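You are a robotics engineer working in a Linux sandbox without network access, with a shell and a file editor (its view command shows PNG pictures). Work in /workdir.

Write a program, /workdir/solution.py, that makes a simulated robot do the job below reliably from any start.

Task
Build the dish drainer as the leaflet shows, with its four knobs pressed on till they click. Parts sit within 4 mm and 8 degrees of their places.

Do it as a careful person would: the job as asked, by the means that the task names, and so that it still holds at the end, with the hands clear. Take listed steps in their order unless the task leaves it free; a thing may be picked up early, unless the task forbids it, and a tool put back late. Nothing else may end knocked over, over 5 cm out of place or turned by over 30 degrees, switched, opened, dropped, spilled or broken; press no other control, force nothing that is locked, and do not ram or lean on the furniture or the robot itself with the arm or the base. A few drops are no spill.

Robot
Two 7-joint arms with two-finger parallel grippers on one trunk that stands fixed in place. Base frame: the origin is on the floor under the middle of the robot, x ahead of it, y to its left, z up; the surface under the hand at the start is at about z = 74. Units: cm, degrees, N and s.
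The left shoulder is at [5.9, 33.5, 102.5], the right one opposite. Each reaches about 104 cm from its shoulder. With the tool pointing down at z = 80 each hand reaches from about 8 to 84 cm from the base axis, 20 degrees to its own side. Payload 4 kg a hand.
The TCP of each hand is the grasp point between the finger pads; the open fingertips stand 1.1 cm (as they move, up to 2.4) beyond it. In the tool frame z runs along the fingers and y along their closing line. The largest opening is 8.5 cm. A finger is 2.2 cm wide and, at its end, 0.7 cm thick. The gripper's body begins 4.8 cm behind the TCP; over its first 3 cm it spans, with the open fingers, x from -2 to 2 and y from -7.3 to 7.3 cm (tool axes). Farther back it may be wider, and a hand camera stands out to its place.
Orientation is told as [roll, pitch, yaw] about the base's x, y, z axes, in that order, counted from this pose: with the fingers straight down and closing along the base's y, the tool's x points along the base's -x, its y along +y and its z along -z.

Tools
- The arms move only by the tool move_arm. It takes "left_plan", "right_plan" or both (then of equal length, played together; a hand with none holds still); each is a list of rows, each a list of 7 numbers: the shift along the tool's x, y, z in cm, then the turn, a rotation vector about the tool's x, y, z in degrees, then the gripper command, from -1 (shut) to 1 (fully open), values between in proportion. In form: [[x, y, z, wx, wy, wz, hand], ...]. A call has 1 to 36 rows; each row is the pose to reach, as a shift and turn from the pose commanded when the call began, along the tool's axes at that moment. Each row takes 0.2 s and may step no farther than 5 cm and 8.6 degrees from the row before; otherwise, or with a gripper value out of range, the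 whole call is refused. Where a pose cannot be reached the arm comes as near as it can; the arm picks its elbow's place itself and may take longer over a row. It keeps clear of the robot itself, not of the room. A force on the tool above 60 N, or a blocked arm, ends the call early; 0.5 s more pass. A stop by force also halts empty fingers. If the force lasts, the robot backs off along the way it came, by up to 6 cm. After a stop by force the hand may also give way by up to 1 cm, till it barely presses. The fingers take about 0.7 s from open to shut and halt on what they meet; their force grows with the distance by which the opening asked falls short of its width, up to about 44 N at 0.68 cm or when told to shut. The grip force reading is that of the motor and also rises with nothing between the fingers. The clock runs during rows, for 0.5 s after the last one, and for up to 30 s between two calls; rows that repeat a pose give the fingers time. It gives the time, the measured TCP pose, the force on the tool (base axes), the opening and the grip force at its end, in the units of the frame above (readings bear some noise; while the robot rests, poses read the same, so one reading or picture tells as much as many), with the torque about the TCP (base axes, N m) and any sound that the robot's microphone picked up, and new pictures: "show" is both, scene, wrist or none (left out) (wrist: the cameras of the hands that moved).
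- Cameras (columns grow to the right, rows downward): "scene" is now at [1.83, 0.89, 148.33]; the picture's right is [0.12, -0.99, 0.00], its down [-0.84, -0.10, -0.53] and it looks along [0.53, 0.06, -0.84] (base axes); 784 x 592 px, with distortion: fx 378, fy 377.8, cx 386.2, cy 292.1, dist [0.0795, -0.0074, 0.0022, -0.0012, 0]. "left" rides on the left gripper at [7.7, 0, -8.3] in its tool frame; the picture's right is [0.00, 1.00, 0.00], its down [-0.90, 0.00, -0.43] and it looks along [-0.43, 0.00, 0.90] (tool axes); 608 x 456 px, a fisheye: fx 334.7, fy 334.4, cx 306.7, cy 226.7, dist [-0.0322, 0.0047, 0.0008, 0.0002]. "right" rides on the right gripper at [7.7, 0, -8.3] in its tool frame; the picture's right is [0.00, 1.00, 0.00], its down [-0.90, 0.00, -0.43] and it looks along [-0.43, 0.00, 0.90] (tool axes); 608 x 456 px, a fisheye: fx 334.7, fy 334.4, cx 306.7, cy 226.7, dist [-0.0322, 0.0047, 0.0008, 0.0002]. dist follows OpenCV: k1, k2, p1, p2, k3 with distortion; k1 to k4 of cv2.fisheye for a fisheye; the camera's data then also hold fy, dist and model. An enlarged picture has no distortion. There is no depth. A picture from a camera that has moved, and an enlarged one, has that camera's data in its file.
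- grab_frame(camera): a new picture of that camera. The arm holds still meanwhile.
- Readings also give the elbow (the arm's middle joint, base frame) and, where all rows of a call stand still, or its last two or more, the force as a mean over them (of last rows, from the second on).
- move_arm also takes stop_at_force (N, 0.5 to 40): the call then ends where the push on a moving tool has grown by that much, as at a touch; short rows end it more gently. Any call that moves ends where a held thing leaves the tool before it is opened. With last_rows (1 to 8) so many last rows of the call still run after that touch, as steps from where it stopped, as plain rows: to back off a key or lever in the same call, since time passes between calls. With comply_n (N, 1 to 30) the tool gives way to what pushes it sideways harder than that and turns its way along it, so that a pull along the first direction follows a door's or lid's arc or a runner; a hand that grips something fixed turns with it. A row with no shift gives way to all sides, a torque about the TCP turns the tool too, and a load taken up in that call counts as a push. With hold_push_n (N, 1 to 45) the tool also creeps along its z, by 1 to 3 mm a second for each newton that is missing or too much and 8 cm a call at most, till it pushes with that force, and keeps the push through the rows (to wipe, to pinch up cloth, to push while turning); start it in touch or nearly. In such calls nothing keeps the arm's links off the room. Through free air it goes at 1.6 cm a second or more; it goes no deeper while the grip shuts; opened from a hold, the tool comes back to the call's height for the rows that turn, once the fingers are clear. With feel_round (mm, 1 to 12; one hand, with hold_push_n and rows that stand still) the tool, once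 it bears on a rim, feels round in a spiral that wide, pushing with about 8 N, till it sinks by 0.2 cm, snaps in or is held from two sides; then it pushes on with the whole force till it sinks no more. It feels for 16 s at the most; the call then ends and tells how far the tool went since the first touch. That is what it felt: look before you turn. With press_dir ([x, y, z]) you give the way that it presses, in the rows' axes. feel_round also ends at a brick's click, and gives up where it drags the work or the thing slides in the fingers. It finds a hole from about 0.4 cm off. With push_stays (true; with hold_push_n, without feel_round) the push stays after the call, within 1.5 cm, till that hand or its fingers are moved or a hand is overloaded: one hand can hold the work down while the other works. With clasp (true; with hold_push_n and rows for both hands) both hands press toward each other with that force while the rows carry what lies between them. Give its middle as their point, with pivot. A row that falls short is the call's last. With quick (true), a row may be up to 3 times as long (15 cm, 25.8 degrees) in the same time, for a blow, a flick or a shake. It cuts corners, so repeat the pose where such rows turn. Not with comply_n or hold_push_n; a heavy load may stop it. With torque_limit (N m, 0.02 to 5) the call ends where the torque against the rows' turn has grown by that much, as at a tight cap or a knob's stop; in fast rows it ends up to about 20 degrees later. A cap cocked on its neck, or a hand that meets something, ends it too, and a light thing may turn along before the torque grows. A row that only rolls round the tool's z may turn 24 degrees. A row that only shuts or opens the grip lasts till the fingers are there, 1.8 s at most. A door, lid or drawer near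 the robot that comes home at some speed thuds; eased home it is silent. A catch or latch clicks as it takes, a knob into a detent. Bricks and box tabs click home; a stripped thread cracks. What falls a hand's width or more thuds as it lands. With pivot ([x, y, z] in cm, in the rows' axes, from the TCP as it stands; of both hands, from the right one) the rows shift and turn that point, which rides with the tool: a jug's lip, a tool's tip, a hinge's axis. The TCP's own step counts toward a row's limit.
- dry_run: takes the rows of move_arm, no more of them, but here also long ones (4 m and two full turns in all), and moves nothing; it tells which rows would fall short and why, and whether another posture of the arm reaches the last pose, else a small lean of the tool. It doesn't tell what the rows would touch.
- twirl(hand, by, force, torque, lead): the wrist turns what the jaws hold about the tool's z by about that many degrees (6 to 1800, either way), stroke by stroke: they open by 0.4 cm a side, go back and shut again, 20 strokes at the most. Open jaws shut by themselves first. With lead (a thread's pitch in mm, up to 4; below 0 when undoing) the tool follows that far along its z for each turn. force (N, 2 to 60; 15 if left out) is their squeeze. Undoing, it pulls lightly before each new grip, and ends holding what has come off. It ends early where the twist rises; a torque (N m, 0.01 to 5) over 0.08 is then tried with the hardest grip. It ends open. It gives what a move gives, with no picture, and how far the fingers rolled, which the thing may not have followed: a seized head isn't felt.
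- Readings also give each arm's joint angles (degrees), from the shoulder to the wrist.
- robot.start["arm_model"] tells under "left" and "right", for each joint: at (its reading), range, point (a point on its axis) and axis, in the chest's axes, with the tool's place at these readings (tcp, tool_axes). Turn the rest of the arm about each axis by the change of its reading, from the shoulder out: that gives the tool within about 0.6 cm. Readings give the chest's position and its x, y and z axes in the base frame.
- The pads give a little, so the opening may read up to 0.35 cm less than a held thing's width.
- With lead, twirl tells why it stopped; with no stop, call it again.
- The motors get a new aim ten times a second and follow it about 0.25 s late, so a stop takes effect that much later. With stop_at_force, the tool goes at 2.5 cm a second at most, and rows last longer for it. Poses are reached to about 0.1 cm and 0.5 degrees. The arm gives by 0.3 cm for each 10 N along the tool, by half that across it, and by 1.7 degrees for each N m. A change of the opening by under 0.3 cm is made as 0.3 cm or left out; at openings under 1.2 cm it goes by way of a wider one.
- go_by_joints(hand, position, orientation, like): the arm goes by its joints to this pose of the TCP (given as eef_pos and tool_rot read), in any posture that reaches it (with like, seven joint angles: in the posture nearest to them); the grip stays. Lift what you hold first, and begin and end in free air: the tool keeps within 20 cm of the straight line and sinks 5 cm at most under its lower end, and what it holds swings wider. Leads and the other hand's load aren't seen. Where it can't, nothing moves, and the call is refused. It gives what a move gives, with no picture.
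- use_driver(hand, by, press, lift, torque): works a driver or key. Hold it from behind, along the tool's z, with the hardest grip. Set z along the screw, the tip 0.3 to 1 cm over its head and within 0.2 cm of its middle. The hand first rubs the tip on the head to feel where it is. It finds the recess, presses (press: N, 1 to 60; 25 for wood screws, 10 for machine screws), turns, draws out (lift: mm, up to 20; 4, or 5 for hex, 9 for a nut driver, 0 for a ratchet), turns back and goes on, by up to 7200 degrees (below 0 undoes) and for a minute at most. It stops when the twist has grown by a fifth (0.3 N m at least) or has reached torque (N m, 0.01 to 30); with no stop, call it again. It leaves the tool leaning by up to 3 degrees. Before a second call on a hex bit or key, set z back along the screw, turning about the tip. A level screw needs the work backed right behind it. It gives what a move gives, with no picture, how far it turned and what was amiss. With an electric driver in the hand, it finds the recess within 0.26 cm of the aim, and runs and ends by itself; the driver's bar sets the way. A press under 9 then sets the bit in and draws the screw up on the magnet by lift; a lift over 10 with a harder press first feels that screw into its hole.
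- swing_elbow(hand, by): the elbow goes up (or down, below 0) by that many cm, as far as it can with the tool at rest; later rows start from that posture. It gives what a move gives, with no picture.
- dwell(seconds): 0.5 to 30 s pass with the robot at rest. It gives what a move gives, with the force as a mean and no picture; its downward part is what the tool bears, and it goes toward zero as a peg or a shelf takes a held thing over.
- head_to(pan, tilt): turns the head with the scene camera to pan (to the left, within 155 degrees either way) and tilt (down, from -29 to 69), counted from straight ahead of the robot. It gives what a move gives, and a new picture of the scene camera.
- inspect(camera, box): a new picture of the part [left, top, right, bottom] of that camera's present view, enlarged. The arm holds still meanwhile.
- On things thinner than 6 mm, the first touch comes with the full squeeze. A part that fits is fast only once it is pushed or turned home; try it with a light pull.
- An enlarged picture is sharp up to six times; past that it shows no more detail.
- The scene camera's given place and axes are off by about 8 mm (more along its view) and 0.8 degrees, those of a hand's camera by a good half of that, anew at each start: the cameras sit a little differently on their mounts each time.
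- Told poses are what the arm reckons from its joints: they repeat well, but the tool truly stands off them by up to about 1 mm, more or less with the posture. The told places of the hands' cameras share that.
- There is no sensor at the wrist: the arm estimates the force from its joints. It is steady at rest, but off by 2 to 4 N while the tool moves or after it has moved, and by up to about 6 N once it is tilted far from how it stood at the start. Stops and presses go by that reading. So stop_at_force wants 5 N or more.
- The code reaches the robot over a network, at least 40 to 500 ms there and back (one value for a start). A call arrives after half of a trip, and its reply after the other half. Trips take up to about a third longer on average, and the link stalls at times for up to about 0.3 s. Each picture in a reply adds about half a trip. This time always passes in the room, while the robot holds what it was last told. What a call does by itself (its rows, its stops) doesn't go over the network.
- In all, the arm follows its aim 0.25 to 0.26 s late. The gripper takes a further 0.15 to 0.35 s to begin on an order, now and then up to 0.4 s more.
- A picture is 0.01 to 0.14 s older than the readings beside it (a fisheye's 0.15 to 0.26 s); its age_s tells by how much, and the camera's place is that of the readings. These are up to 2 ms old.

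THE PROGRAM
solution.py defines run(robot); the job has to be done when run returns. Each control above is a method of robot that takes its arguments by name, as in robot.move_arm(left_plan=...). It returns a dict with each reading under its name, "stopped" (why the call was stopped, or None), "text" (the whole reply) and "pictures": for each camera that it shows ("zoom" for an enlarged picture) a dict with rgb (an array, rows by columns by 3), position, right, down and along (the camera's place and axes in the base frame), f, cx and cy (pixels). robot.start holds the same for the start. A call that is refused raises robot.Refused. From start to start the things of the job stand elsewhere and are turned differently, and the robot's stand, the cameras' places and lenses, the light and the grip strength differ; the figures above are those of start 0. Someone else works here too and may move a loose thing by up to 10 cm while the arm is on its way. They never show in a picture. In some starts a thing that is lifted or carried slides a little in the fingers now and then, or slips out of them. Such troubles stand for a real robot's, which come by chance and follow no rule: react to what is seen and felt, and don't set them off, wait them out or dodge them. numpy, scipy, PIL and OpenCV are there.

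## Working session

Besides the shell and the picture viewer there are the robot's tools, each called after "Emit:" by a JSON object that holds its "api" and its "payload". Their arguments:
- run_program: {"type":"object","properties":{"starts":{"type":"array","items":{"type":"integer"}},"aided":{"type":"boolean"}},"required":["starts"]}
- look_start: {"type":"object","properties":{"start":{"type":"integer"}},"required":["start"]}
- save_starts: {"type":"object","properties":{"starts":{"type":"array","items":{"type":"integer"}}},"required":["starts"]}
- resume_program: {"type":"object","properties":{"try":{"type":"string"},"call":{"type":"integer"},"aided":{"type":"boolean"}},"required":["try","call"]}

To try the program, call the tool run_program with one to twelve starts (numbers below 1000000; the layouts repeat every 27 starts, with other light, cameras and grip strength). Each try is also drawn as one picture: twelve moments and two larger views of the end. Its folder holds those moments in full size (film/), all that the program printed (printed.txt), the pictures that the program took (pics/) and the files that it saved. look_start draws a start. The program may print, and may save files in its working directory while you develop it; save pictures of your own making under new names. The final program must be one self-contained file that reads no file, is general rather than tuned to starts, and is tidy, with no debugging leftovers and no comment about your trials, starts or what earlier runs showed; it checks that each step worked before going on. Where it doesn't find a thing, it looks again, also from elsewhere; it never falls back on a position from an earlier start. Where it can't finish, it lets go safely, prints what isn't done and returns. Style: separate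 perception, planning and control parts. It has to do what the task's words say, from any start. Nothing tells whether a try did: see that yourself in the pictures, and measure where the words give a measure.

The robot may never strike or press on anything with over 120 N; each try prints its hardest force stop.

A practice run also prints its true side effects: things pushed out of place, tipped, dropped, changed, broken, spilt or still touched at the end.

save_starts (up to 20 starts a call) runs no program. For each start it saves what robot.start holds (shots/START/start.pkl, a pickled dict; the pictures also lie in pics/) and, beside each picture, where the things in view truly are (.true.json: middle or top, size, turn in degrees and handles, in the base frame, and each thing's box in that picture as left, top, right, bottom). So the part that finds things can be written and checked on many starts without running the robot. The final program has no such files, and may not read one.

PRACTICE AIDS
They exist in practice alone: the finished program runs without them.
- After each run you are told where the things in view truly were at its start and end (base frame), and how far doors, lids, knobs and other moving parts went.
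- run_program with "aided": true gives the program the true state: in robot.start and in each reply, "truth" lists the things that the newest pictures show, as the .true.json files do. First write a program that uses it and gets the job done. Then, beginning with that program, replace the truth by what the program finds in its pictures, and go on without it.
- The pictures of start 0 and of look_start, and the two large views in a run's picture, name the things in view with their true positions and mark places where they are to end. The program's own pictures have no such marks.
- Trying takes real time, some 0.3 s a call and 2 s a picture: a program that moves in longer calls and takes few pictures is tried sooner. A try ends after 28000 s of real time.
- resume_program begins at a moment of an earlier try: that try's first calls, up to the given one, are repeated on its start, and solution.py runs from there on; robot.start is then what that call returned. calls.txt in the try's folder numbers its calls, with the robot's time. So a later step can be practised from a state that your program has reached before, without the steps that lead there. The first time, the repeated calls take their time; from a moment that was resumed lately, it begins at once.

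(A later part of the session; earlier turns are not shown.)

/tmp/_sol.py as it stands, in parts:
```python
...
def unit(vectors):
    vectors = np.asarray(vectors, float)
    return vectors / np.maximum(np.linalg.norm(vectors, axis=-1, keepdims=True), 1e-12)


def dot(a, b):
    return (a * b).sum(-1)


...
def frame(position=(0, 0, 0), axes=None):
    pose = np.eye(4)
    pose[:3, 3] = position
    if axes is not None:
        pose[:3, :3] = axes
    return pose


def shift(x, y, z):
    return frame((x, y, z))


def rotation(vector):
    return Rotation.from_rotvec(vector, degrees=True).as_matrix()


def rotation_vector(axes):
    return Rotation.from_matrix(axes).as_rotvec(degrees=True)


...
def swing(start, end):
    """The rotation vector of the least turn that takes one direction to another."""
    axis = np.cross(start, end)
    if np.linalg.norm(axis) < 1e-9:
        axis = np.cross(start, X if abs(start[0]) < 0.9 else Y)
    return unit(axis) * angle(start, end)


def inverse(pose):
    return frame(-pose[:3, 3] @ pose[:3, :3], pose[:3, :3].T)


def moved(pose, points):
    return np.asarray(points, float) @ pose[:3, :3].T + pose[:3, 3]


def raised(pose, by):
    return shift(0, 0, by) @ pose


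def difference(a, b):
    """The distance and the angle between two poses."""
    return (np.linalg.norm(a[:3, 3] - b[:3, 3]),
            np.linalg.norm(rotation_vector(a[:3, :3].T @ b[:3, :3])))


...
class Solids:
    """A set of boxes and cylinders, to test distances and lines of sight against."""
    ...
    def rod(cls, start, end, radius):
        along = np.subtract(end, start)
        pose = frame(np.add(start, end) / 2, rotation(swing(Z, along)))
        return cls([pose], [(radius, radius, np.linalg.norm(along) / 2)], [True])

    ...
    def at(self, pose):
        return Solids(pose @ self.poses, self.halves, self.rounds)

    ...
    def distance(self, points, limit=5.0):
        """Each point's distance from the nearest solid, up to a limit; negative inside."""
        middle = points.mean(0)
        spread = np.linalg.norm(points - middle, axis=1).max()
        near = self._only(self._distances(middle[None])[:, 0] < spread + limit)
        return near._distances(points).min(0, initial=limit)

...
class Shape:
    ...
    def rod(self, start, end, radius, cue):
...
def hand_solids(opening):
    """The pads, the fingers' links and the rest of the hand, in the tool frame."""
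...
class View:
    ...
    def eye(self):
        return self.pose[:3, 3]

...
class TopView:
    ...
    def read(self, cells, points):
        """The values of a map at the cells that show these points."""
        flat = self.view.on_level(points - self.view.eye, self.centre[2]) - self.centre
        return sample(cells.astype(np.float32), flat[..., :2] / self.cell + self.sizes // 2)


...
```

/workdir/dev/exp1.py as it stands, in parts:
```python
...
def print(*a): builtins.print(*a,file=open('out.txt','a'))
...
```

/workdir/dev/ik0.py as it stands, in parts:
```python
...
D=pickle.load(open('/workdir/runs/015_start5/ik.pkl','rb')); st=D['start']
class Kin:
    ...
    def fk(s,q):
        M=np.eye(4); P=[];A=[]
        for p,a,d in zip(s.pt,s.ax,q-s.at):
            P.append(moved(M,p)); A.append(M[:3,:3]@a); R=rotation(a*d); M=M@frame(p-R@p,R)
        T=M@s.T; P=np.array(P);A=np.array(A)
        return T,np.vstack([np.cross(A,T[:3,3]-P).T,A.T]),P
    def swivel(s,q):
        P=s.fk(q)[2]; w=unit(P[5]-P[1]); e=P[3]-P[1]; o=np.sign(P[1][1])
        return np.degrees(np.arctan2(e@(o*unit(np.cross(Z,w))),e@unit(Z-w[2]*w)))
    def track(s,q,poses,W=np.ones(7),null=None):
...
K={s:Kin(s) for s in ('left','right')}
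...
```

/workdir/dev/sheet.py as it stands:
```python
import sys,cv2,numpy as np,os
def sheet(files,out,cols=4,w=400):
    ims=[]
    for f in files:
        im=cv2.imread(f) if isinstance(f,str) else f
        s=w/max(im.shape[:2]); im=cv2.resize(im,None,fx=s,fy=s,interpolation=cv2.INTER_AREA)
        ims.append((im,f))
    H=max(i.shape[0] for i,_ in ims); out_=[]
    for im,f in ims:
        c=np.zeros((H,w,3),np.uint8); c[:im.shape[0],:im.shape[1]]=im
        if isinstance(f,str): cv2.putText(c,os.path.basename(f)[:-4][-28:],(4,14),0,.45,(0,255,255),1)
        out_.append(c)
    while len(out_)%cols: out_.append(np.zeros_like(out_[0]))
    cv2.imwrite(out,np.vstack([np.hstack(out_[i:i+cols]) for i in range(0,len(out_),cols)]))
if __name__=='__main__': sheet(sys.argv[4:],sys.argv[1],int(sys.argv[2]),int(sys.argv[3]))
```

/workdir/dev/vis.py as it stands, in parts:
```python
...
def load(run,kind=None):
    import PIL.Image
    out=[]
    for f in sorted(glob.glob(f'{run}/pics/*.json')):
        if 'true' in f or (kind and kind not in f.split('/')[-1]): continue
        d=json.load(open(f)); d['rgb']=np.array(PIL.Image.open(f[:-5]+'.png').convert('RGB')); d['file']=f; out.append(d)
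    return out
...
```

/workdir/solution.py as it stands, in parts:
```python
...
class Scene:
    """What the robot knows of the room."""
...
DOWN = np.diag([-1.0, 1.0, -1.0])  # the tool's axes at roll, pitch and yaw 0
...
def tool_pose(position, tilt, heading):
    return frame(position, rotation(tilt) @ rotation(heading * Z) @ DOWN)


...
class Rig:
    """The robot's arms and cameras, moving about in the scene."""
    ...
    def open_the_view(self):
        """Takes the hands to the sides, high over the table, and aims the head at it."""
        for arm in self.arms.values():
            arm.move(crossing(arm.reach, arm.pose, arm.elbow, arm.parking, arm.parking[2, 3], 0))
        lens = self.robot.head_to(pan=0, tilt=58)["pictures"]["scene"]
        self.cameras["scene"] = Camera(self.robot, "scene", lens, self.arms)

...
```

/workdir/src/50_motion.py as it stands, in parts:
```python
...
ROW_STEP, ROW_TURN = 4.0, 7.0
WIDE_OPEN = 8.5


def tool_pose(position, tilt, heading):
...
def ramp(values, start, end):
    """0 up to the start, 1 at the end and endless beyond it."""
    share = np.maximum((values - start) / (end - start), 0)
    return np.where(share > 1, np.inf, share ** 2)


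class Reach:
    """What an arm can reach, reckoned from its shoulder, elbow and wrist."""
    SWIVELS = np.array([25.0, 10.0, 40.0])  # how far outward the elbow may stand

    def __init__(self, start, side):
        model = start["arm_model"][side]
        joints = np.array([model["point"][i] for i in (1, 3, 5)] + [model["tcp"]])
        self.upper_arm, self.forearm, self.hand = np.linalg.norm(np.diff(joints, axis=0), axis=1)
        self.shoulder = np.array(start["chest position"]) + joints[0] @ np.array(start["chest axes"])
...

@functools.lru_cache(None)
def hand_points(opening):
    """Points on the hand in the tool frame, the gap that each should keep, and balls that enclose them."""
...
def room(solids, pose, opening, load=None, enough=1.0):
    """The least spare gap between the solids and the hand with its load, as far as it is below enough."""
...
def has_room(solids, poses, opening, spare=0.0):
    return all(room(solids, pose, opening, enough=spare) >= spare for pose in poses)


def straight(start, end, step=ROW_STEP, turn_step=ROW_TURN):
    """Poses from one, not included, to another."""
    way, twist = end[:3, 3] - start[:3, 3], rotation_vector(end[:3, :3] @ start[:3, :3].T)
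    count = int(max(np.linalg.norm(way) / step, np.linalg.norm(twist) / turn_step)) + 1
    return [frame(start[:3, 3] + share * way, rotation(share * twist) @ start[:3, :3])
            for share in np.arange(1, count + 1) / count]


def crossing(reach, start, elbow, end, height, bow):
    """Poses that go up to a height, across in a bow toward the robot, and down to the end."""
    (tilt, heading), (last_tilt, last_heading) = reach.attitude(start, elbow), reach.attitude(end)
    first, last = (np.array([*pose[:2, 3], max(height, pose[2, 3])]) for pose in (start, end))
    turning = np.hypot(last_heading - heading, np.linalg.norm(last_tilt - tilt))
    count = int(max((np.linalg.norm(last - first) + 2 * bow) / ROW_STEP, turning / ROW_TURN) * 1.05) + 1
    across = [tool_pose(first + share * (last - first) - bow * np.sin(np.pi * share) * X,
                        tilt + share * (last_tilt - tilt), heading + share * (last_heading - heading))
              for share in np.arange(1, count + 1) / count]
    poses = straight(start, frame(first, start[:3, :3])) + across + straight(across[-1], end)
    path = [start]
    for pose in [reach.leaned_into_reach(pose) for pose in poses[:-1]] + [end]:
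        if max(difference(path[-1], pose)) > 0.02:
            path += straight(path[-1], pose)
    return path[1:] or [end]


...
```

```bash
cd /workdir; cat > /tmp/a.py <<'E'
import sys; sys.argv=['x']; __name__='m'; exec(open('/workdir/dev/ik0.py').read())
rows=[]
for d in D['data']:
    k=K[d['side']]; off=inverse(d['p0'])@k.fk(d['q0'])[0]; q=k.track(d['q0'],[p@off for p in d['poses']])
    m=np.minimum(*[np.minimum(x-k.rng[:,0],k.rng[:,1]-x) for x in (d['q0'],d['q1'])])
    rows.append((m.min(),m.argmin()+1,np.abs(q-d['q1']).max(),k.swivel(q),k.swivel(d['q1']),len(d['poses']),d['q1'].round(),d['elbow'].round(),'reach' in d['text']))
rows.sort(key=lambda r:r[0])
for r in rows:
    if r[0]<22 or r[2]>4: print(f'{r[0]:.0f} j{r[1]} dev {r[2]:.0f} sw {r[3]:.0f} real {r[4]:.0f} n{r[5]}',*r[6:])
print(len(rows))
E
OMP_NUM_THREADS=1 python /tmp/a.py
```

```text
-1 j6 dev 17 sw -54 real -38 n5 [ 76.  33.  66.  78. -22. 118.  44.] [ 12.  10. 137.] False
-1 j1 dev 25 sw -17 real -36 n12 [-176.  -42. -133.   55.  -23.   98.  115.] [ 34. -29. 133.] False
-0 j6 dev 0 sw -54 real -54 n5 [ 81.  44.  82.  84. -29. 117.  57.] [ 12.   4. 133.] False
1 j6 dev 0 sw -70 real -70 n5 [-123.  -56.  -97.   55.  -95.  116. -104.] [ 24.  -3. 125.] False
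1 j6 dev 9 sw -69 real -60 n5 [-127.  -51. -107.   48.  -88.  114. -110.] [ 25.  -6. 129.] False
2 j6 dev 0 sw 57 real 57 n5 [ 35.  53. -72.  67.  81. 115. -96.] [ 34.  15. 128.] False
2 j6 dev 9 sw 57 real 48 n5 [ 38.  47. -63.  62.  75. 113. -90.] [ 30.  15. 131.] False
4 j6 dev 21 sw 52 real 33 n6 [ 29.  36. -51.  74.  55. 104. -47.] [ 28.  22. 137.] False
4 j6 dev 15 sw -56 real -41 n6 [ 78.  37.  69.  84. -25. 113.  48.] [ 12.   8. 136.] False
4 j7 dev 11 sw -25 real -19 n12 [ 72.  19.  53.  98.  21.  67. 170.] [ 11.  20. 142.] False
5 j3 dev 1 sw -24 real -24 n1 [116.  30. 170. 126. -30.  68. 118.] [ -2.  13. 139.] False
5 j3 dev 1 sw -32 real -33 n3 [108.  30. 162. 123. -30.  72.  97.] [  1.  12. 139.] False
5 j1 dev 4 sw -28 real -31 n4 [-170.  -22. -106.   92.  -44.  104.  -55.] [ 22. -29. 141.] False
5 j1 dev 1 sw -20 real -19 n3 [-158.  -13. -106.   99.  -38.   92.  -44.] [ 15. -28. 143.] False
7 j3 dev 0 sw -31 real -31 n12 [118.  32. 168. 126. -31.  71. 117.] [ -3.  12. 138.] False
8 j1 dev 1 sw -13 real -14 n1 [-167.  -14. -140.   90.   -7.   76.  121.] [ 16. -29. 143.] False
8 j6 dev 0 sw -61 real -61 n5 [-135.  -48. -105.   47.  -33.  109.  148.] [ 27. -10. 130.] False
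8 j6 dev 1 sw -60 real -60 n12 [-118.  -42.  -86.   86.  -55.   87.   93.] [ 18.  -7. 133.] False
10 j6 dev 2 sw -0 real -1 n3 [  8.  24.   4.  94.  -7. 107. -16.] [ 23.  31. 141.] False
10 j6 dev 0 sw -0 real -0 n3 [  2.  16.   2.  98.  -6. 100.   3.] [ 18.  33. 143.] False
11 j6 dev 1 sw -15 real -16 n2 [-136.  -27. -153.   75.  -19.  106.   14.] [ 18. -18. 140.] False
11 j1 dev 1 sw -13 real -13 n3 [-164.  -13. -141.   91.   -6.   76.  110.] [ 15. -29. 143.] False
11 j6 dev 6 sw -56 real -50 n7 [-127.  -49. -117.   55.  -78.  106. -104.] [ 24.  -6. 130.] False
12 j6 dev 2 sw -16 real -17 n3 [-132.  -27. -152.   73.  -21.  105.   -2.] [ 18. -17. 140.] False
13 j6 dev 2 sw 36 real 35 n6 [ 12.  34. -60.  84.  50. 104.  -6.] [ 29.  29. 138.] False
13 j6 dev 4 sw 39 real 35 n4 [  2.  33. -63.  90.  47. 104.  24.] [ 28.  33. 138.] False
13 j3 dev 1 sw -39 real -39 n3 [100.  30. 155. 121. -32.  76.  78.] [  4.  12. 139.] False
13 j6 dev 28 sw -83 real -50 n12 [-120.  -40. -102.   82.  -64.  104.  -35.] [ 18.  -9. 134.] False
13 j6 dev 6 sw 62 real 52 n11 [-54.  38. -92.  97.  48. 101. 118.] [ 20.  54. 136.] False
13 j6 dev 0 sw 80 real 80 n1 [ -61.   55. -107.   90.   40.  104.   93.] [ 21. -64. 127.] False
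13 j6 dev 1 sw 69 real 68 n6 [-65.  48. -98.  86.  37.  94.  67.] [ 18. -62. 131.] False
14 j6 dev 4 sw -16 real -18 n3 [-127.  -28. -150.   70.  -22.  103.  -24.] [ 17. -16. 139.] False
14 j6 dev 4 sw 82 real 75 n3 [ -58.   52. -105.   90.   42.  103.   66.] [ 22. -62. 129.] False
14 j6 dev 6 sw 85 real 76 n3 [ -61.   53. -104.   90.   39.  103.   87.] [ 21. -63. 128.] False
15 j6 dev 0 sw -3 real -3 n12 [  1.  21.   7.  94.  -7. 102. -21.] [ 21.  33. 142.] False
15 j6 dev 0 sw -60 real -60 n5 [-132.  -49. -105.   54.  -33.  102.  149.] [ 27.  -8. 130.] False
15 j6 dev 1 sw -73 real -71 n1 [ 62.  44. 126. 107. -37. 102. -20.] [ 21.   8. 133.] False
15 j6 dev 0 sw -83 real -82 n6 [ 88.  50. 137. 118. -49.  89.   1.] [  9.   1. 129.] False
15 j6 dev 0 sw -46 real -46 n6 [ 91.  34.  81.  85. -34. 102.  76.] [  7.   9. 137.] False
15 j6 dev 4 sw 78 real 72 n3 [ -56.   49. -104.   90.   43.  102.   45.] [ 22. -60. 130.] False
15 j1 dev 0 sw -16 real -16 n6 [-160.  -10. -109.   94.  -31.   88.  -42.] [ 13. -29. 144.] False
15 j7 dev 0 sw 1 real 1 n6 [ -4.  -2.  14. 109. -19.  70. 160.] [  5.  33. 145.] False
15 j7 dev 0 sw -1 real -1 n6 [  6.  -6.  -2. 110.  13.  61. 149.] [  2.  34. 144.] False
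16 j6 dev 4 sw -76 real -70 n3 [ 62.  43. 127. 108. -37. 102. -14.] [ 21.   8. 133.] False
16 j6 dev 4 sw 75 real 68 n3 [ -54.   47. -102.   91.   45.  101.   25.] [ 23. -58. 132.] False
16 j7 dev 3 sw -68 real -64 n3 [ 78.  42. 101.  85. -35.  80. 159.] [ 13.   5. 133.] False
16 j7 dev 0 sw -83 real -82 n12 [ 67.  53. 118.  95. -45.  86. 110.] [ 20.   2. 127.] False
16 j6 dev 0 sw -3 real -3 n7 [ -7.  10.  13.  95. -24. 101.  49.] [ 13. -35. 144.] False
16 j6 dev 3 sw -57 real -52 n10 [-130.  -35.  -76.  105.  -47.  101.   88.] [ 21. -14. 137.] False
16 j7 dev 0 sw -69 real -69 n5 [-145.  -45.  -75.   90.  -45.   97.  159.] [ 30. -15. 132.] False
16 j7 dev 7 sw -69 real -58 n5 [-144.  -37.  -81.   83.  -37.   97.  151.] [ 26. -17. 136.] False
16 j6 dev 4 sw -17 real -19 n3 [-124.  -30. -150.   66.  -22.  101.  -47.] [ 16. -15. 139.] False
16 j6 dev 3 sw 64 real 60 n3 [-45.  42. -97.  91.  51. 101. -38.] [ 24. -53. 134.] False
16 j6 dev 4 sw 69 real 62 n3 [-48.  43. -98.  90.  48. 101. -17.] [ 24. -55. 134.] False
16 j6 dev 4 sw 72 real 65 n3 [ -52.   45. -100.   91.   47.  101.    4.] [ 23. -57. 133.] False
16 j6 dev 0 sw 46 real 46 n3 [ -30.   35.  -83.   90.   57.  101. -121.] [ 26. -46. 137.] False
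16 j6 dev 4 sw 52 real 48 n3 [ -34.   36.  -86.   90.   55.  100. -100.] [ 25. -47. 137.] False
16 j6 dev 3 sw 56 real 51 n3 [-38.  37. -90.  91.  53. 100. -80.] [ 25. -49. 137.] False
16 j1 dev 2 sw -4 real -5 n3 [-145.   -2. -107.  104.  -30.   81.  -36.] [  7. -31. 145.] False
17 j6 dev 3 sw 60 real 55 n3 [-42.  39. -93.  90.  52. 100. -58.] [ 24. -51. 136.] False
17 j7 dev 0 sw -6 real -6 n1 [-14.  12.  24. 109. -36.  90. 158.] [ 14.  36. 144.] False
17 j7 dev 1 sw -7 real -7 n6 [ -3.  15.  24.  95. -41.  88. 105.] [ 17.  34. 143.] False
17 j6 dev 0 sw -0 real -0 n3 [ -4.   7.   1. 103.  -7.  92.  23.] [ 11.  34. 144.] False
17 j4 dev 0 sw -109 real -109 n5 [108.  74. 135. 128. -73.  69.  34.] [ -5.  -6. 113.] False
17 j4 dev 2 sw -110 real -112 n5 [106.  72. 139. 123. -69.  73.  32.] [ -4.  -6. 115.] False
17 j6 dev 12 sw -83 real -66 n12 [ 49.  40. 117.  95. -52. 100. -23.] [ 25.  13. 134.] False
17 j6 dev 19 sw -65 real -40 n10 [ 45.  26. 101. 101. -57.  99. -86.] [ 20.  21. 140.] False
17 j4 dev 2 sw -107 real -109 n3 [108.  75. 135. 128. -73.  69.  34.] [ -5.  -6. 113.] False
18 j6 dev 0 sw 67 real 67 n5 [ -68.   44. -104.   87.   10.   99.   -8.] [ 15. -60. 133.] False
18 j6 dev 3 sw 45 real 41 n5 [ -24.   32.  -77.   90.   58.   99. -141.] [ 26. -43. 138.] False
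18 j6 dev 2 sw -23 real -25 n3 [-115.  -34. -145.   55.  -24.   99.  -91.] [ 15. -10. 137.] False
18 j6 dev 1 sw -21 real -20 n3 [-120.  -31. -150.   62.  -22.   99.  -70.] [ 16. -13. 138.] False
18 j6 dev 0 sw -37 real -36 n12 [ 87.  23. 120. 110. -52.  83. -23.] [  8.  16. 141.] False
19 j4 dev 0 sw -99 real -100 n6 [104.  64. 137. 126. -64.  74.  23.] [ -2.  -4. 120.] False
19 j6 dev 0 sw 45 real 45 n5 [ -24.   37.  -78.   95.   61.   98. -147.] [ 28. -44. 136.] False
19 j6 dev 9 sw -16 real -23 n6 [-115.  -37. -150.   49.  -20.   98. -116.] [ 15.  -9. 136.] False
19 j6 dev 5 sw -18 real -21 n3 [-115.  -30. -147.   63.  -18.   92.  -88.] [ 13. -13. 139.] False
20 j4 dev 1 sw 20 real 19 n6 [ 65. -20.  30. 125.   1.  44.  59.] [  0.  46. 142.] False
20 j4 dev 2 sw -2 real -2 n6 [ 75.   4.  21. 114.   2.  23.  70.] [  7.  30. 144.] False
20 j6 dev 0 sw -67 real -67 n3 [ 67.  41. 131. 111. -37.  97.   6.] [ 18.   8. 134.] False
20 j3 dev 1 sw -46 real -45 n3 [ 92.  31. 148. 119. -32.  80.  58.] [  7.  11. 138.] False
20 j6 dev 0 sw -62 real -62 n3 [-115.  -38.  -65.   98.  -47.   86.  145.] [ 16.  -9. 135.] False
21 j6 dev 0 sw 13 real 13 n5 [-21.  23. -25.  64.  12.  96.  99.] [ 21. -39. 141.] False
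21 j6 dev 0 sw 9 real 8 n6 [-12.  18. -19.  72.   7.  88.  55.] [ 18. -36. 142.] False
21 j3 dev 0 sw -35 real -35 n3 [ 93.  24. 135. 120. -35.  55.  84.] [  7.  15. 141.] False
22 j3 dev 3 sw -4 real -4 n6 [-124.   -2. -154.   98.   -6.   68.  -87.] [  6. -30. 145.] False
22 j6 dev 1 sw -23 real -24 n2 [-145.  -38. -147.   55.   -5.   95.  131.] [ 26. -17. 135.] False
22 j4 dev 7 sw -58 real -65 n12 [ 97.  43. 120. 117. -73.  86.  96.] [  4.   4. 133.] False
26 j1 dev 4 sw 8 real 9 n6 [-147.    8. -122.  100.   -1.   69.  -35.] [  1. -35. 144.] False
184
```

```bash
cd /workdir && cat > dev/exp3.py <<'E'
def run(robot):
    scene=Scene(74.); rig=Rig(robot,scene); R=rig.arms['left'].readings
    rig.open_the_view(); arm=rig.arms['left']; out=[]
    for k,(pos,tilt,head) in enumerate([((48,10,125),(0,62,0),180),((30,28,122),(-50,45,0),180+45)]):
        p=tool_pose(pos,np.array(tilt,float),head); rot=Rotation.from_matrix(p[:3,:3]@DOWN).as_euler('xyz',degrees=True)
        for dx in (0,-8,-16):
          try:
            r=robot.go_by_joints(hand='left',position=[pos[0]+dx,*pos[1:]],orientation=list(rot)); R.update(r)
            r=robot.grab_frame(camera='left'); pic=r['pictures']['left']; cv2.imwrite(f'body{k}.png',pic['rgb'][...,::-1]); out.append(str({k:v for k,v in pic.items() if k!='rgb'})); break
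          except robot.Refused as e: out.append(str(e))
    open('out.txt','w').write('\n'.join(out))
E
(cat src/*.py dev/exp3.py) > solution.py
```

```text
(no output)
```

Emit:
{"api": "run_program", "payload": {"starts": [1], "aided": true}}

```text
start 1: the program ran to its end; ended at 28 s after 12 calls; force stops 0; side effects: none; picture: runs/016_start1/film.png
truly, at the start (base frame, cm): drip board middle [41.4, 9.0, 75.9], turned -90.0 degrees; plate hoop middle [30.9, 50.8, 79.3], turned -87.0 degrees; plate hoop middle [31.1, 46.3, 79.3], turned -87.0 degrees; plate hoop middle [31.3, 41.8, 79.3], turned -87.0 degrees; plate hoop middle [31.6, 37.3, 79.3], turned -87.0 degrees; plate hoop middle [31.8, 32.8, 79.3], turned -87.0 degrees; cutlery cup middle [49.8, 51.3, 79.4], turned -129.0 degrees; cutlery cup middle [44.4, 31.6, 79.4], turned 153.0 degrees; corner post middle [29.4, -13.5, 80.2], turned -90.0 degrees; corner post middle [36.4, -13.5, 80.2], turned -90.0 degrees; corner post middle [43.4, -13.5, 80.2], turned -90.0 degrees; corner post middle [50.4, -13.5, 80.2], turned -90.0 degrees; side rail middle [39.9, -26.0, 76.5], turned 0.0 degrees; side rail middle [39.9, -31.8, 76.5], turned 0.0 degrees; post knob middle [29.3, -8.3, 75.1], turned -36.0 degrees; post knob middle [19.9, -4.2, 74.9], turned 24.0 degrees
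truly, at the end (base frame, cm): drip board middle [41.4, 9.0, 75.9], turned -90.0 degrees; plate hoop middle [30.9, 50.8, 79.3], turned -87.0 degrees; plate hoop middle [31.1, 46.3, 79.3], turned -87.0 degrees; plate hoop middle [31.3, 41.8, 79.3], turned -87.0 degrees; plate hoop middle [31.6, 37.3, 79.3], turned -87.0 degrees; plate hoop middle [31.8, 32.8, 79.3], turned -87.0 degrees; cutlery cup middle [49.8, 51.3, 79.4], turned -129.0 degrees; cutlery cup middle [44.4, 31.6, 79.4], turned 153.0 degrees; corner post middle [29.4, -13.5, 80.2], turned -90.0 degrees; corner post middle [36.4, -13.5, 80.2], turned -90.0 degrees; corner post middle [43.4, -13.5, 80.2], turned -90.0 degrees; corner post middle [50.4, -13.5, 80.2], turned -90.0 degrees; side rail middle [39.9, -26.0, 76.5], turned 0.0 degrees; side rail middle [39.9, -31.8, 76.5], turned 0.0 degrees; post knob middle [29.3, -8.3, 75.1], turned -36.0 degrees; post knob middle [19.9, -4.2, 74.9], turned 24.0 degrees
```

```bash
cd /workdir && cat runs/016_start1/out.txt | cut -c1-400; rm -f dev/o.png; python -c "
import cv2,numpy as np,glob
ims=[cv2.imread(f) for f in sorted(glob.glob('runs/016_start1/body*.png'))]
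cv2.imwrite('dev/o.png',np.clip(np.hstack(ims)*1.4,0,255).astype('uint8'))"
```

```text
it found no way there; nothing moved
it found no way there; nothing moved
it found no way there; nothing moved
{'position': array([ 37.4 ,  35.79, 118.13]), 'right': array([ 0.7308, -0.6806,  0.0521]), 'down': array([-0.0043,  0.0717,  0.9974]), 'along': array([-0.6826, -0.7292,  0.0495]), 'f': 334.7, 'cx': 306.7, 'cy': 226.7, 'fy': 334.4, 'dist': array([-0.0322,  0.0047,  0.0008,  0.0002]), 'model': 'fisheye', 'age_s': 0.249}
```

View /workdir/dev/o.png

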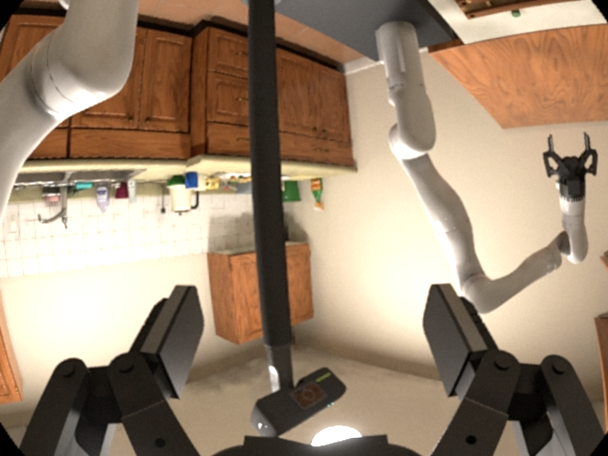

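```bash
cd /workdir && cp -r src /tmp/src_v1 && python - <<'E'
import re
s=open('src/50_motion.py').read()
a=s.index('class Reach:'); b=s.index('@functools.lru_cache(None)\ndef hand_points')
s=s[:a]+'''def signed_angle(a, b, about):
    return np.degrees(np.arctan2(dot(np.cross(a, b), about), dot(a, b)))


def joint_angles(links, hinges):
    """The twists and bends of a chain, from the directions of its four links and five hinges."""
    twists = [signed_angle(a, b, link) for a, b, link in zip(hinges, hinges[1:], links)]
    bends = [signed_angle(a, b, hinge) for a, b, hinge in zip(links, links[1:], hinges[1:])]
    return np.stack([*itertools.chain(*zip(twists, bends)), twists[-1]], -1)


class Reach:
    """An arm's kinematics: which postures reach a pose, and how the joints follow a path."""
    SWIVELS = np.array([15.0, 35.0, -5.0, 55.0])  # how far outward the elbow may stand
    MARGINS = np.array([12, 8, 12, 5, 15, 4, 12])  # kept from the joints' limits
    THICKNESS = 5.5

    def __init__(self, start, side):
        model, chest = start["arm_model"][side], frame(start["chest position"], np.array(start["chest axes"]).T)
        self.at, self.limits = np.array(model["at"]), np.array(model["range"]).T
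        self.points, self.axes = moved(chest, model["point"]), unit(model["axis"]) @ chest[:3, :3].T
        self.tool = chest @ frame(model["tcp"], Rotation.from_matrix(np.array(model["tool_axes"]).T).as_matrix())
        links = np.diff([*self.points[1::2], self.tool[:3, 3]], axis=0)
        self.upper_arm, self.forearm, self.hand = np.linalg.norm(links, axis=1)
        self.shoulder, self.outward = self.points[1], np.sign(self.points[1, 1])
        self.longest = self.upper_arm + self.forearm - 0.7
        self.signs = np.ones(7)
        self.signs[::2] = np.sign(dot(self.axes[::2], np.array([Z, *links])))
        self.offsets = self.at - self.signs * joint_angles(self.axes[::2] * self.signs[::2, None],
                                                           [Y, *self.axes[1::2], self.tool[:3, 1]])
        self.parking = tool_pose((42, 48 * self.outward, 104), -30 * self.outward * X, -90 * self.outward)
        self.body = MAST

    def wrist(self, poses):
        return poses[..., :3, 3] - self.hand * poses[..., :3, 2]

    def chain(self, joints):
        """The tool's pose, and a point and the direction of each joint's axis."""
        turns = np.tile(np.eye(4), (7, 1, 1))
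        turns[:, :3, :3] = rotation(self.axes * (joints - self.at)[:, None])
        turns[:, :3, 3] = self.points - dot(turns[:, :3, :3], self.points[:, None])
        turns = np.array(list(itertools.accumulate(turns, np.matmul)))
        return (turns[-1] @ self.tool, dot(turns[:, :3, :3], self.points[:, None]) + turns[:, :3, 3],
                dot(turns[:, :3, :3], self.axes[:, None]))

    def follow(self, joints, poses):
        """The joint angles at each pose of a path: the robot moves its joints as little as it can."""
        found = []
        for pose in poses:
            for _ in range(2):
                tool, points, axes = self.chain(joints)
                slopes = np.hstack([np.cross(axes, tool[:3, 3] - points) / 30, axes]).T
                miss = [*np.degrees(pose[:3, 3] - tool[:3, 3]) / 30, *rotation_vector(pose[:3, :3] @ tool[:3, :3].T)]
                joints = joints + slopes.T @ np.linalg.solve(slopes @ slopes.T + 1e-5 * np.eye(6), miss)
            found.append(joints)
        return np.array(found)

    def spare(self, postures, solids):
        """What each posture has to spare: to the limits, to straight joints, in elbow height and in room."""
        corners = np.array([[*points[1::2], tool[:3, 3] - 14 * tool[:3, 2]]
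                            for tool, points, _ in map(self.chain, postures)])
        spine = np.linspace(corners[:, :-1], corners[:, 1:], 8).reshape(-1, 3)
        gaps = (solids + self.body).distance(spine, 10).reshape(8, -1, 3).min((0, 2)) - self.THICKNESS - 1.5
        return np.c_[np.minimum(postures - self.limits[0], self.limits[1] - postures) - self.MARGINS,
                     postures[:, [3, 5]] - 12, corners[:, 1, 2] - self.shoulder[2] - 8, gaps]

    def can_take(self, joints, postures, solids):
        """Whether the arm can go on from these joint angles through these postures."""
        spare = self.spare(np.vstack([joints, postures]), solids)
        return (spare[1:] >= np.minimum(spare[0] - 1, 0)).all() and (spare[-1] >= np.minimum(spare[0], 0)).all()

    def can_follow(self, joints, poses, solids):
        return self.can_take(joints, self.follow(joints, poses), solids)

    def _postures(self, poses):
        """Rough joint angles and their strain for each pose and swivel."""
        line = (self.wrist(poses) - self.shoulder)[:, None]
        length, way = np.linalg.norm(line, axis=-1, keepdims=True), unit(line)
        along = (self.upper_arm ** 2 - self.forearm ** 2 + length ** 2) / (2 * length)
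        swivels = np.radians(self.SWIVELS)[:, None]
        aside = np.cos(swivels) * unit(Z - way[..., 2:] * way) + np.sin(swivels) * self.outward * unit(np.cross(Z, way))
        elbow = along * way + aside * np.sqrt(np.maximum(self.upper_arm ** 2 - along ** 2, 1))
        links = [Z, unit(elbow), unit(line - elbow), poses[:, None, :3, 2]]
        hinges = [unit(np.cross(a, b)) for a, b in zip(links, links[1:])]
        hinges[0] = np.where(dot(hinges[0], hinges[1])[..., None] < -0.5, -hinges[0], hinges[0])
        joints = (self.offsets + self.signs * joint_angles(links, [Y, *hinges, poses[:, None, :3, 1]]) + 180) % 360 - 180
        margins = np.minimum(joints - self.limits[0], self.limits[1] - joints) - self.MARGINS
        return joints, (ramp(-margins, -np.array([40, 20, 40, 12, 50, 18, 40]), -2).sum(-1)
                        + ramp(-joints[..., 5], -35, -15) + 2 * ramp(length[..., 0], self.longest - 5, self.longest)
                        + 0.15 * np.arange(len(self.SWIVELS)) + np.abs(joints[..., 6]) / 1000)

    def strain(self, poses):
        """How near the arm is to its limits at each pose: 0 at ease, endless out of reach."""
        return self._postures(poses)[1].min(1)

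    def postures(self, pose):
        """Joint angles that put the tool at a pose, the easiest first."""
        joints, strains = (found[0] for found in self._postures(pose[None]))
        return [self.follow(joints[i], [pose])[0] for i in np.argsort(strains) if np.isfinite(strains[i])]

    def solids(self, joints):
        """The arm without its hand."""
        corners = [self.shoulder - 30 * Z, *self.chain(joints)[1][1::2]]
        return sum((Solids.rod(a, b, self.THICKNESS) for a, b in zip(corners, corners[1:])), Solids())

    def leaned_into_reach(self, pose):
        """The pose, leaned about the TCP as far as is needed to bring the wrist within reach."""
        axis = unit(np.cross(pose[:3, 3] - self.shoulder, Z))
        for _ in range(30):
            length = np.linalg.norm(self.wrist(pose) - self.shoulder)
            if 30 <= length <= self.longest:
                break
            pose = frame(pose[:3, 3], rotation(axis if length > 30 else -axis) @ pose[:3, :3])
        return pose


def reaches_of(start):
    """Both arms' kinematics, each keeping clear of the other arm as it stands when parked."""
    reaches = {side: Reach(start, side) for side in ("left", "right")}
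    for reach, other in itertools.permutations(reaches.values()):
        reach.body += (other.solids(other.postures(other.parking)[0])
                       + sum(hand_solids(WIDE_OPEN), Solids()).at(other.parking))
    return reaches


'''+s[b:]
s=s.replace("WIDE_OPEN = 8.5\n","WIDE_OPEN = 8.5\nMAST = Solids.rod((-2, 0, 70), (-2, 0, 145), 4) + Solids.rod((0, 0, 141), (0, 0, 156), 9)\n")
a=s.index('def crossing(')
s=s[:a]+'''def through(start, *corners, step=ROW_STEP):
    return [pose for a, b in zip((start, *corners), corners) for pose in straight(a, b, step)]


def attitude(pose):
    """A tool pose's tilt and heading."""
    tilt = swing(-Z, pose[:3, 2])
    ahead = -rotation(-tilt) @ pose[:3, 0]
    return tilt, np.degrees(np.arctan2(ahead[1], ahead[0]))


def within_reach(reach, start, poses):
    """A path with the tool leaned where the arm would fall short; its end stays."""
    path = [start]
    for pose in [reach.leaned_into_reach(pose) for pose in poses[:-1]] + [poses[-1]]:
        if max(difference(path[-1], pose)) > 0.02:
            path += straight(path[-1], pose)
    return path[1:] or [poses[-1]]


def crossing(reach, start, end, height, bow, long_way):
    """Poses that go up to a height, across in a bow toward the robot, and down to the end."""
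    (tilt, heading), (last_tilt, last_heading) = attitude(start), attitude(end)
    roll = (last_heading - heading + 180) % 360 - 180
    roll -= 360 * np.sign(roll) * long_way
    first, last = (np.array([*pose[:2, 3], max(height, pose[2, 3])]) for pose in (start, end))
    turning = np.hypot(roll, np.linalg.norm(last_tilt - tilt))
    count = int(max((np.linalg.norm(last - first) + 2 * abs(bow)) / ROW_STEP, turning / ROW_TURN) * 1.05) + 1
    across = [tool_pose(first + share * (last - first) - bow * np.sin(np.pi * share) * X,
                        tilt + share * (last_tilt - tilt), heading + share * roll)
              for share in np.arange(1, count + 1) / count]
    return within_reach(reach, start, straight(start, frame(first, start[:3, :3])) + across + straight(across[-1], end))


def find_path(reach, joints, start, end, solids, opening, load=None, onward=()):
    """The lowest crossing that keeps clear of the solids and lets the arm go onward, or None."""
    around = solids + reach.body
    least = min(room(around, pose, opening, load) for pose in (start, end)) - 0.1
    failures = collections.Counter()

    def is_clear(pose):
        aside = min(np.linalg.norm(pose[:2, 3] - p[:2, 3]) for p in (start, end))
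        return room(around, pose, opening, load) >= min(1.0, least + 0.2 * aside)

    for backs, bow, rise, long_way in itertools.product(((0, 0), (0, 8), (8, 0), (8, 8)), (0, 10, -10),
                                                        (0, 2, 4, 7, 10, 14, 19, 26, 34), (False, True)):
        if failures[long_way, bow] < 2:
            first, last = (pose @ shift(0, 0, -back) for pose, back in zip((start, end), backs))
            height = min(start[2, 3], end[2, 3]) + rise
            path = straight(start, first) + crossing(reach, first, last, height, bow, long_way) + straight(last, end)
            if not reach.can_follow(joints, [*path, *onward], Solids()):
                failures[long_way, bow] += 1
            elif (all(is_clear(pose) for a, b in zip([start] + path, path) for pose in straight(a, b, 1.5, 3.0))
                  and reach.can_follow(joints, path, solids)):
                return path
    return None


def find_swing(reach, joints, start, end, solids, opening, onward=()):
    """A way to a new posture: poses up into free air, postures there, and poses down to the end; or None."""
    around = solids + reach.body

    def climb(posture, pose, back, height):
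        clear = pose @ shift(0, 0, -back)
        path = within_reach(reach, pose, through(pose, clear, raised(clear, max(height - clear[2, 3], 0))))
        postures = reach.follow(posture, path)
        least = room(around, pose, opening, enough=0.5) - 0.1
        if reach.can_take(posture, postures, solids) and has_room(around, path, opening, least):
            return path, postures[-1]
        return None

    goals = [goal for goal in reach.postures(end)
             if (reach.spare(np.vstack([goal, *reach.follow(goal, onward)]), solids) >= 0).all()]
    home = reach.postures(reach.parking)[:1]
    for via, height, goal in itertools.product(([], home), (98, 106, 114), goals):
        up, down = (climb(posture, pose, 0, height) or climb(posture, pose, 10, height)
                    for posture, pose in ((joints, start), (goal, end)))
        if up and down:
            corners = [up[1], *via, down[1]]
            stages = [stage for a, b in zip(corners, corners[1:])
                      for stage in np.linspace(a, b, int(np.abs(b - a).max() / 60) + 2)[1:]]
            sweep = np.vstack([np.linspace(a, b, 9)[1:] for a, b in zip([up[1]] + stages, stages)])
            if (reach.can_take(up[1], sweep, solids)
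                    and has_room(around, [reach.chain(posture)[0] for posture in sweep], opening, 2.0)):
                return up[0], stages, down[0][::-1] + [end]
    return None
'''
open('src/50_motion.py','w').write(s)
E
cat > /tmp/a.py <<'E'
exec(open('/workdir/dev/lib.py').read())
D=pickle.load(open('/workdir/runs/015_start5/ik.pkl','rb')); st=D['start']
R=reaches_of(st)
for s,r in R.items():
    print(r.signs,r.offsets,r.hand); p=r.tool; print(r._postures(p[None])); print(r.postures(r.parking))
    rng=np.random.default_rng(0); err=[]
    for i in range(300):
        p=tool_pose((rng.uniform(20,75),rng.uniform(-50,50),rng.uniform(75,110)),rng.uniform(0,60)*unit([*rng.normal(size=2),0]),rng.uniform(0,360))
        J,S=r._postures(p[None])
        if np.isfinite(S.min()):
            j=J[0,S[0].argmin()]; q=r.postures(p)[0]; err.append([*np.abs(j-q),*difference(r.chain(q)[0],p)])
    print(len(err),np.percentile(err,[50,95,100],axis=0))
t=time.time(); e=[]
for d in D['data']:
    q=R[d['side']].follow(d['q0'],d['poses'])[-1]; e.append(np.abs(q-d['q1']).max())
print(np.percentile(e,[50,75,90]),(time.time()-t)/sum(len(d['poses']) for d in D['data']))
E
OMP_NUM_THREADS=1 python /tmp/a.py
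```

```text
[-1.  1.  1.  1.  1.  1.  1.] [  0.019   0.002  -0.001  -0.004  -0.004   0.006 180.005] 30.95000323101811
(array([[[  2.164,  28.83 , -28.053,  83.575,  13.9  ,  71.032, 148.168],
        [-13.163,  36.548, -57.556,  83.575,  31.097,  76.843, 133.657],
        [ 26.06 ,  26.995,   9.684,  83.575,  -4.644,  69.805, 164.146],
        [-19.44 ,  47.02 , -78.81 ,  83.575,  46.016,  86.288, 121.735]]]), array([[0.587, 0.362,   inf, 0.572]]))
[array([-59.355,  27.525, -29.78 ,  83.371, -12.239,  88.277, -57.3  ]), array([-74.132,  36.339, -59.366,  82.8  ,   2.209,  86.737, -72.595]), array([-33.31 ,  24.375,  10.659,  84.463, -25.543,  93.395, -42.658]), array([-79.278,  46.993, -79.709,  82.61 ,  16.067,  88.785, -87.308])]
164 [[ 0.506  0.649  0.231  0.683  0.325  0.31   0.548  0.     0.   ]
 [ 0.805  1.635  1.372  2.009  1.553  1.07   0.981  0.     0.   ]
 [ 2.726  4.346 10.522  3.215  3.627  1.751  9.35   0.016  0.048]]
[ 1.  1. -1.  1. -1.  1. -1.] [ -0.023   0.001  -0.003   0.      0.002  -0.002 179.995] 30.950032310166012
(array([[[-20.428,  18.014, -40.029,  85.831,  11.651,  80.301, 159.864],
        [-37.073,  27.64 , -71.828,  85.831,  26.276,  85.339, 145.171],
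        [ 19.424,  15.333,  14.669,  85.831,  -3.917,  79.255, 175.497],
        [-40.22 ,  39.016, -90.86 ,  85.831,  39.161,  93.708, 132.21 ]]]), array([[1.101, 0.636,   inf, 0.641]]))
[array([-59.233,  27.419, -29.471,  83.458, -12.372,  88.273, -57.153]), array([-74.124,  36.195, -59.135,  82.882,   2.046,  86.693, -72.428]), array([-33.422,  24.321,  10.542,  84.544, -25.494,  93.339, -42.696]), array([-79.358,  46.918, -79.647,  82.691,  15.994,  88.72 , -87.247])]
167 [[0.412 0.371 0.115 0.641 0.183 0.494 0.411 0.    0.   ]
 [1.317 1.831 2.236 1.882 1.812 1.12  1.075 0.    0.   ]
 [4.271 2.552 5.846 3.48  3.683 2.988 4.007 0.001 0.004]]
[0.678 2.137 4.452] 0.0003406248986721039
```

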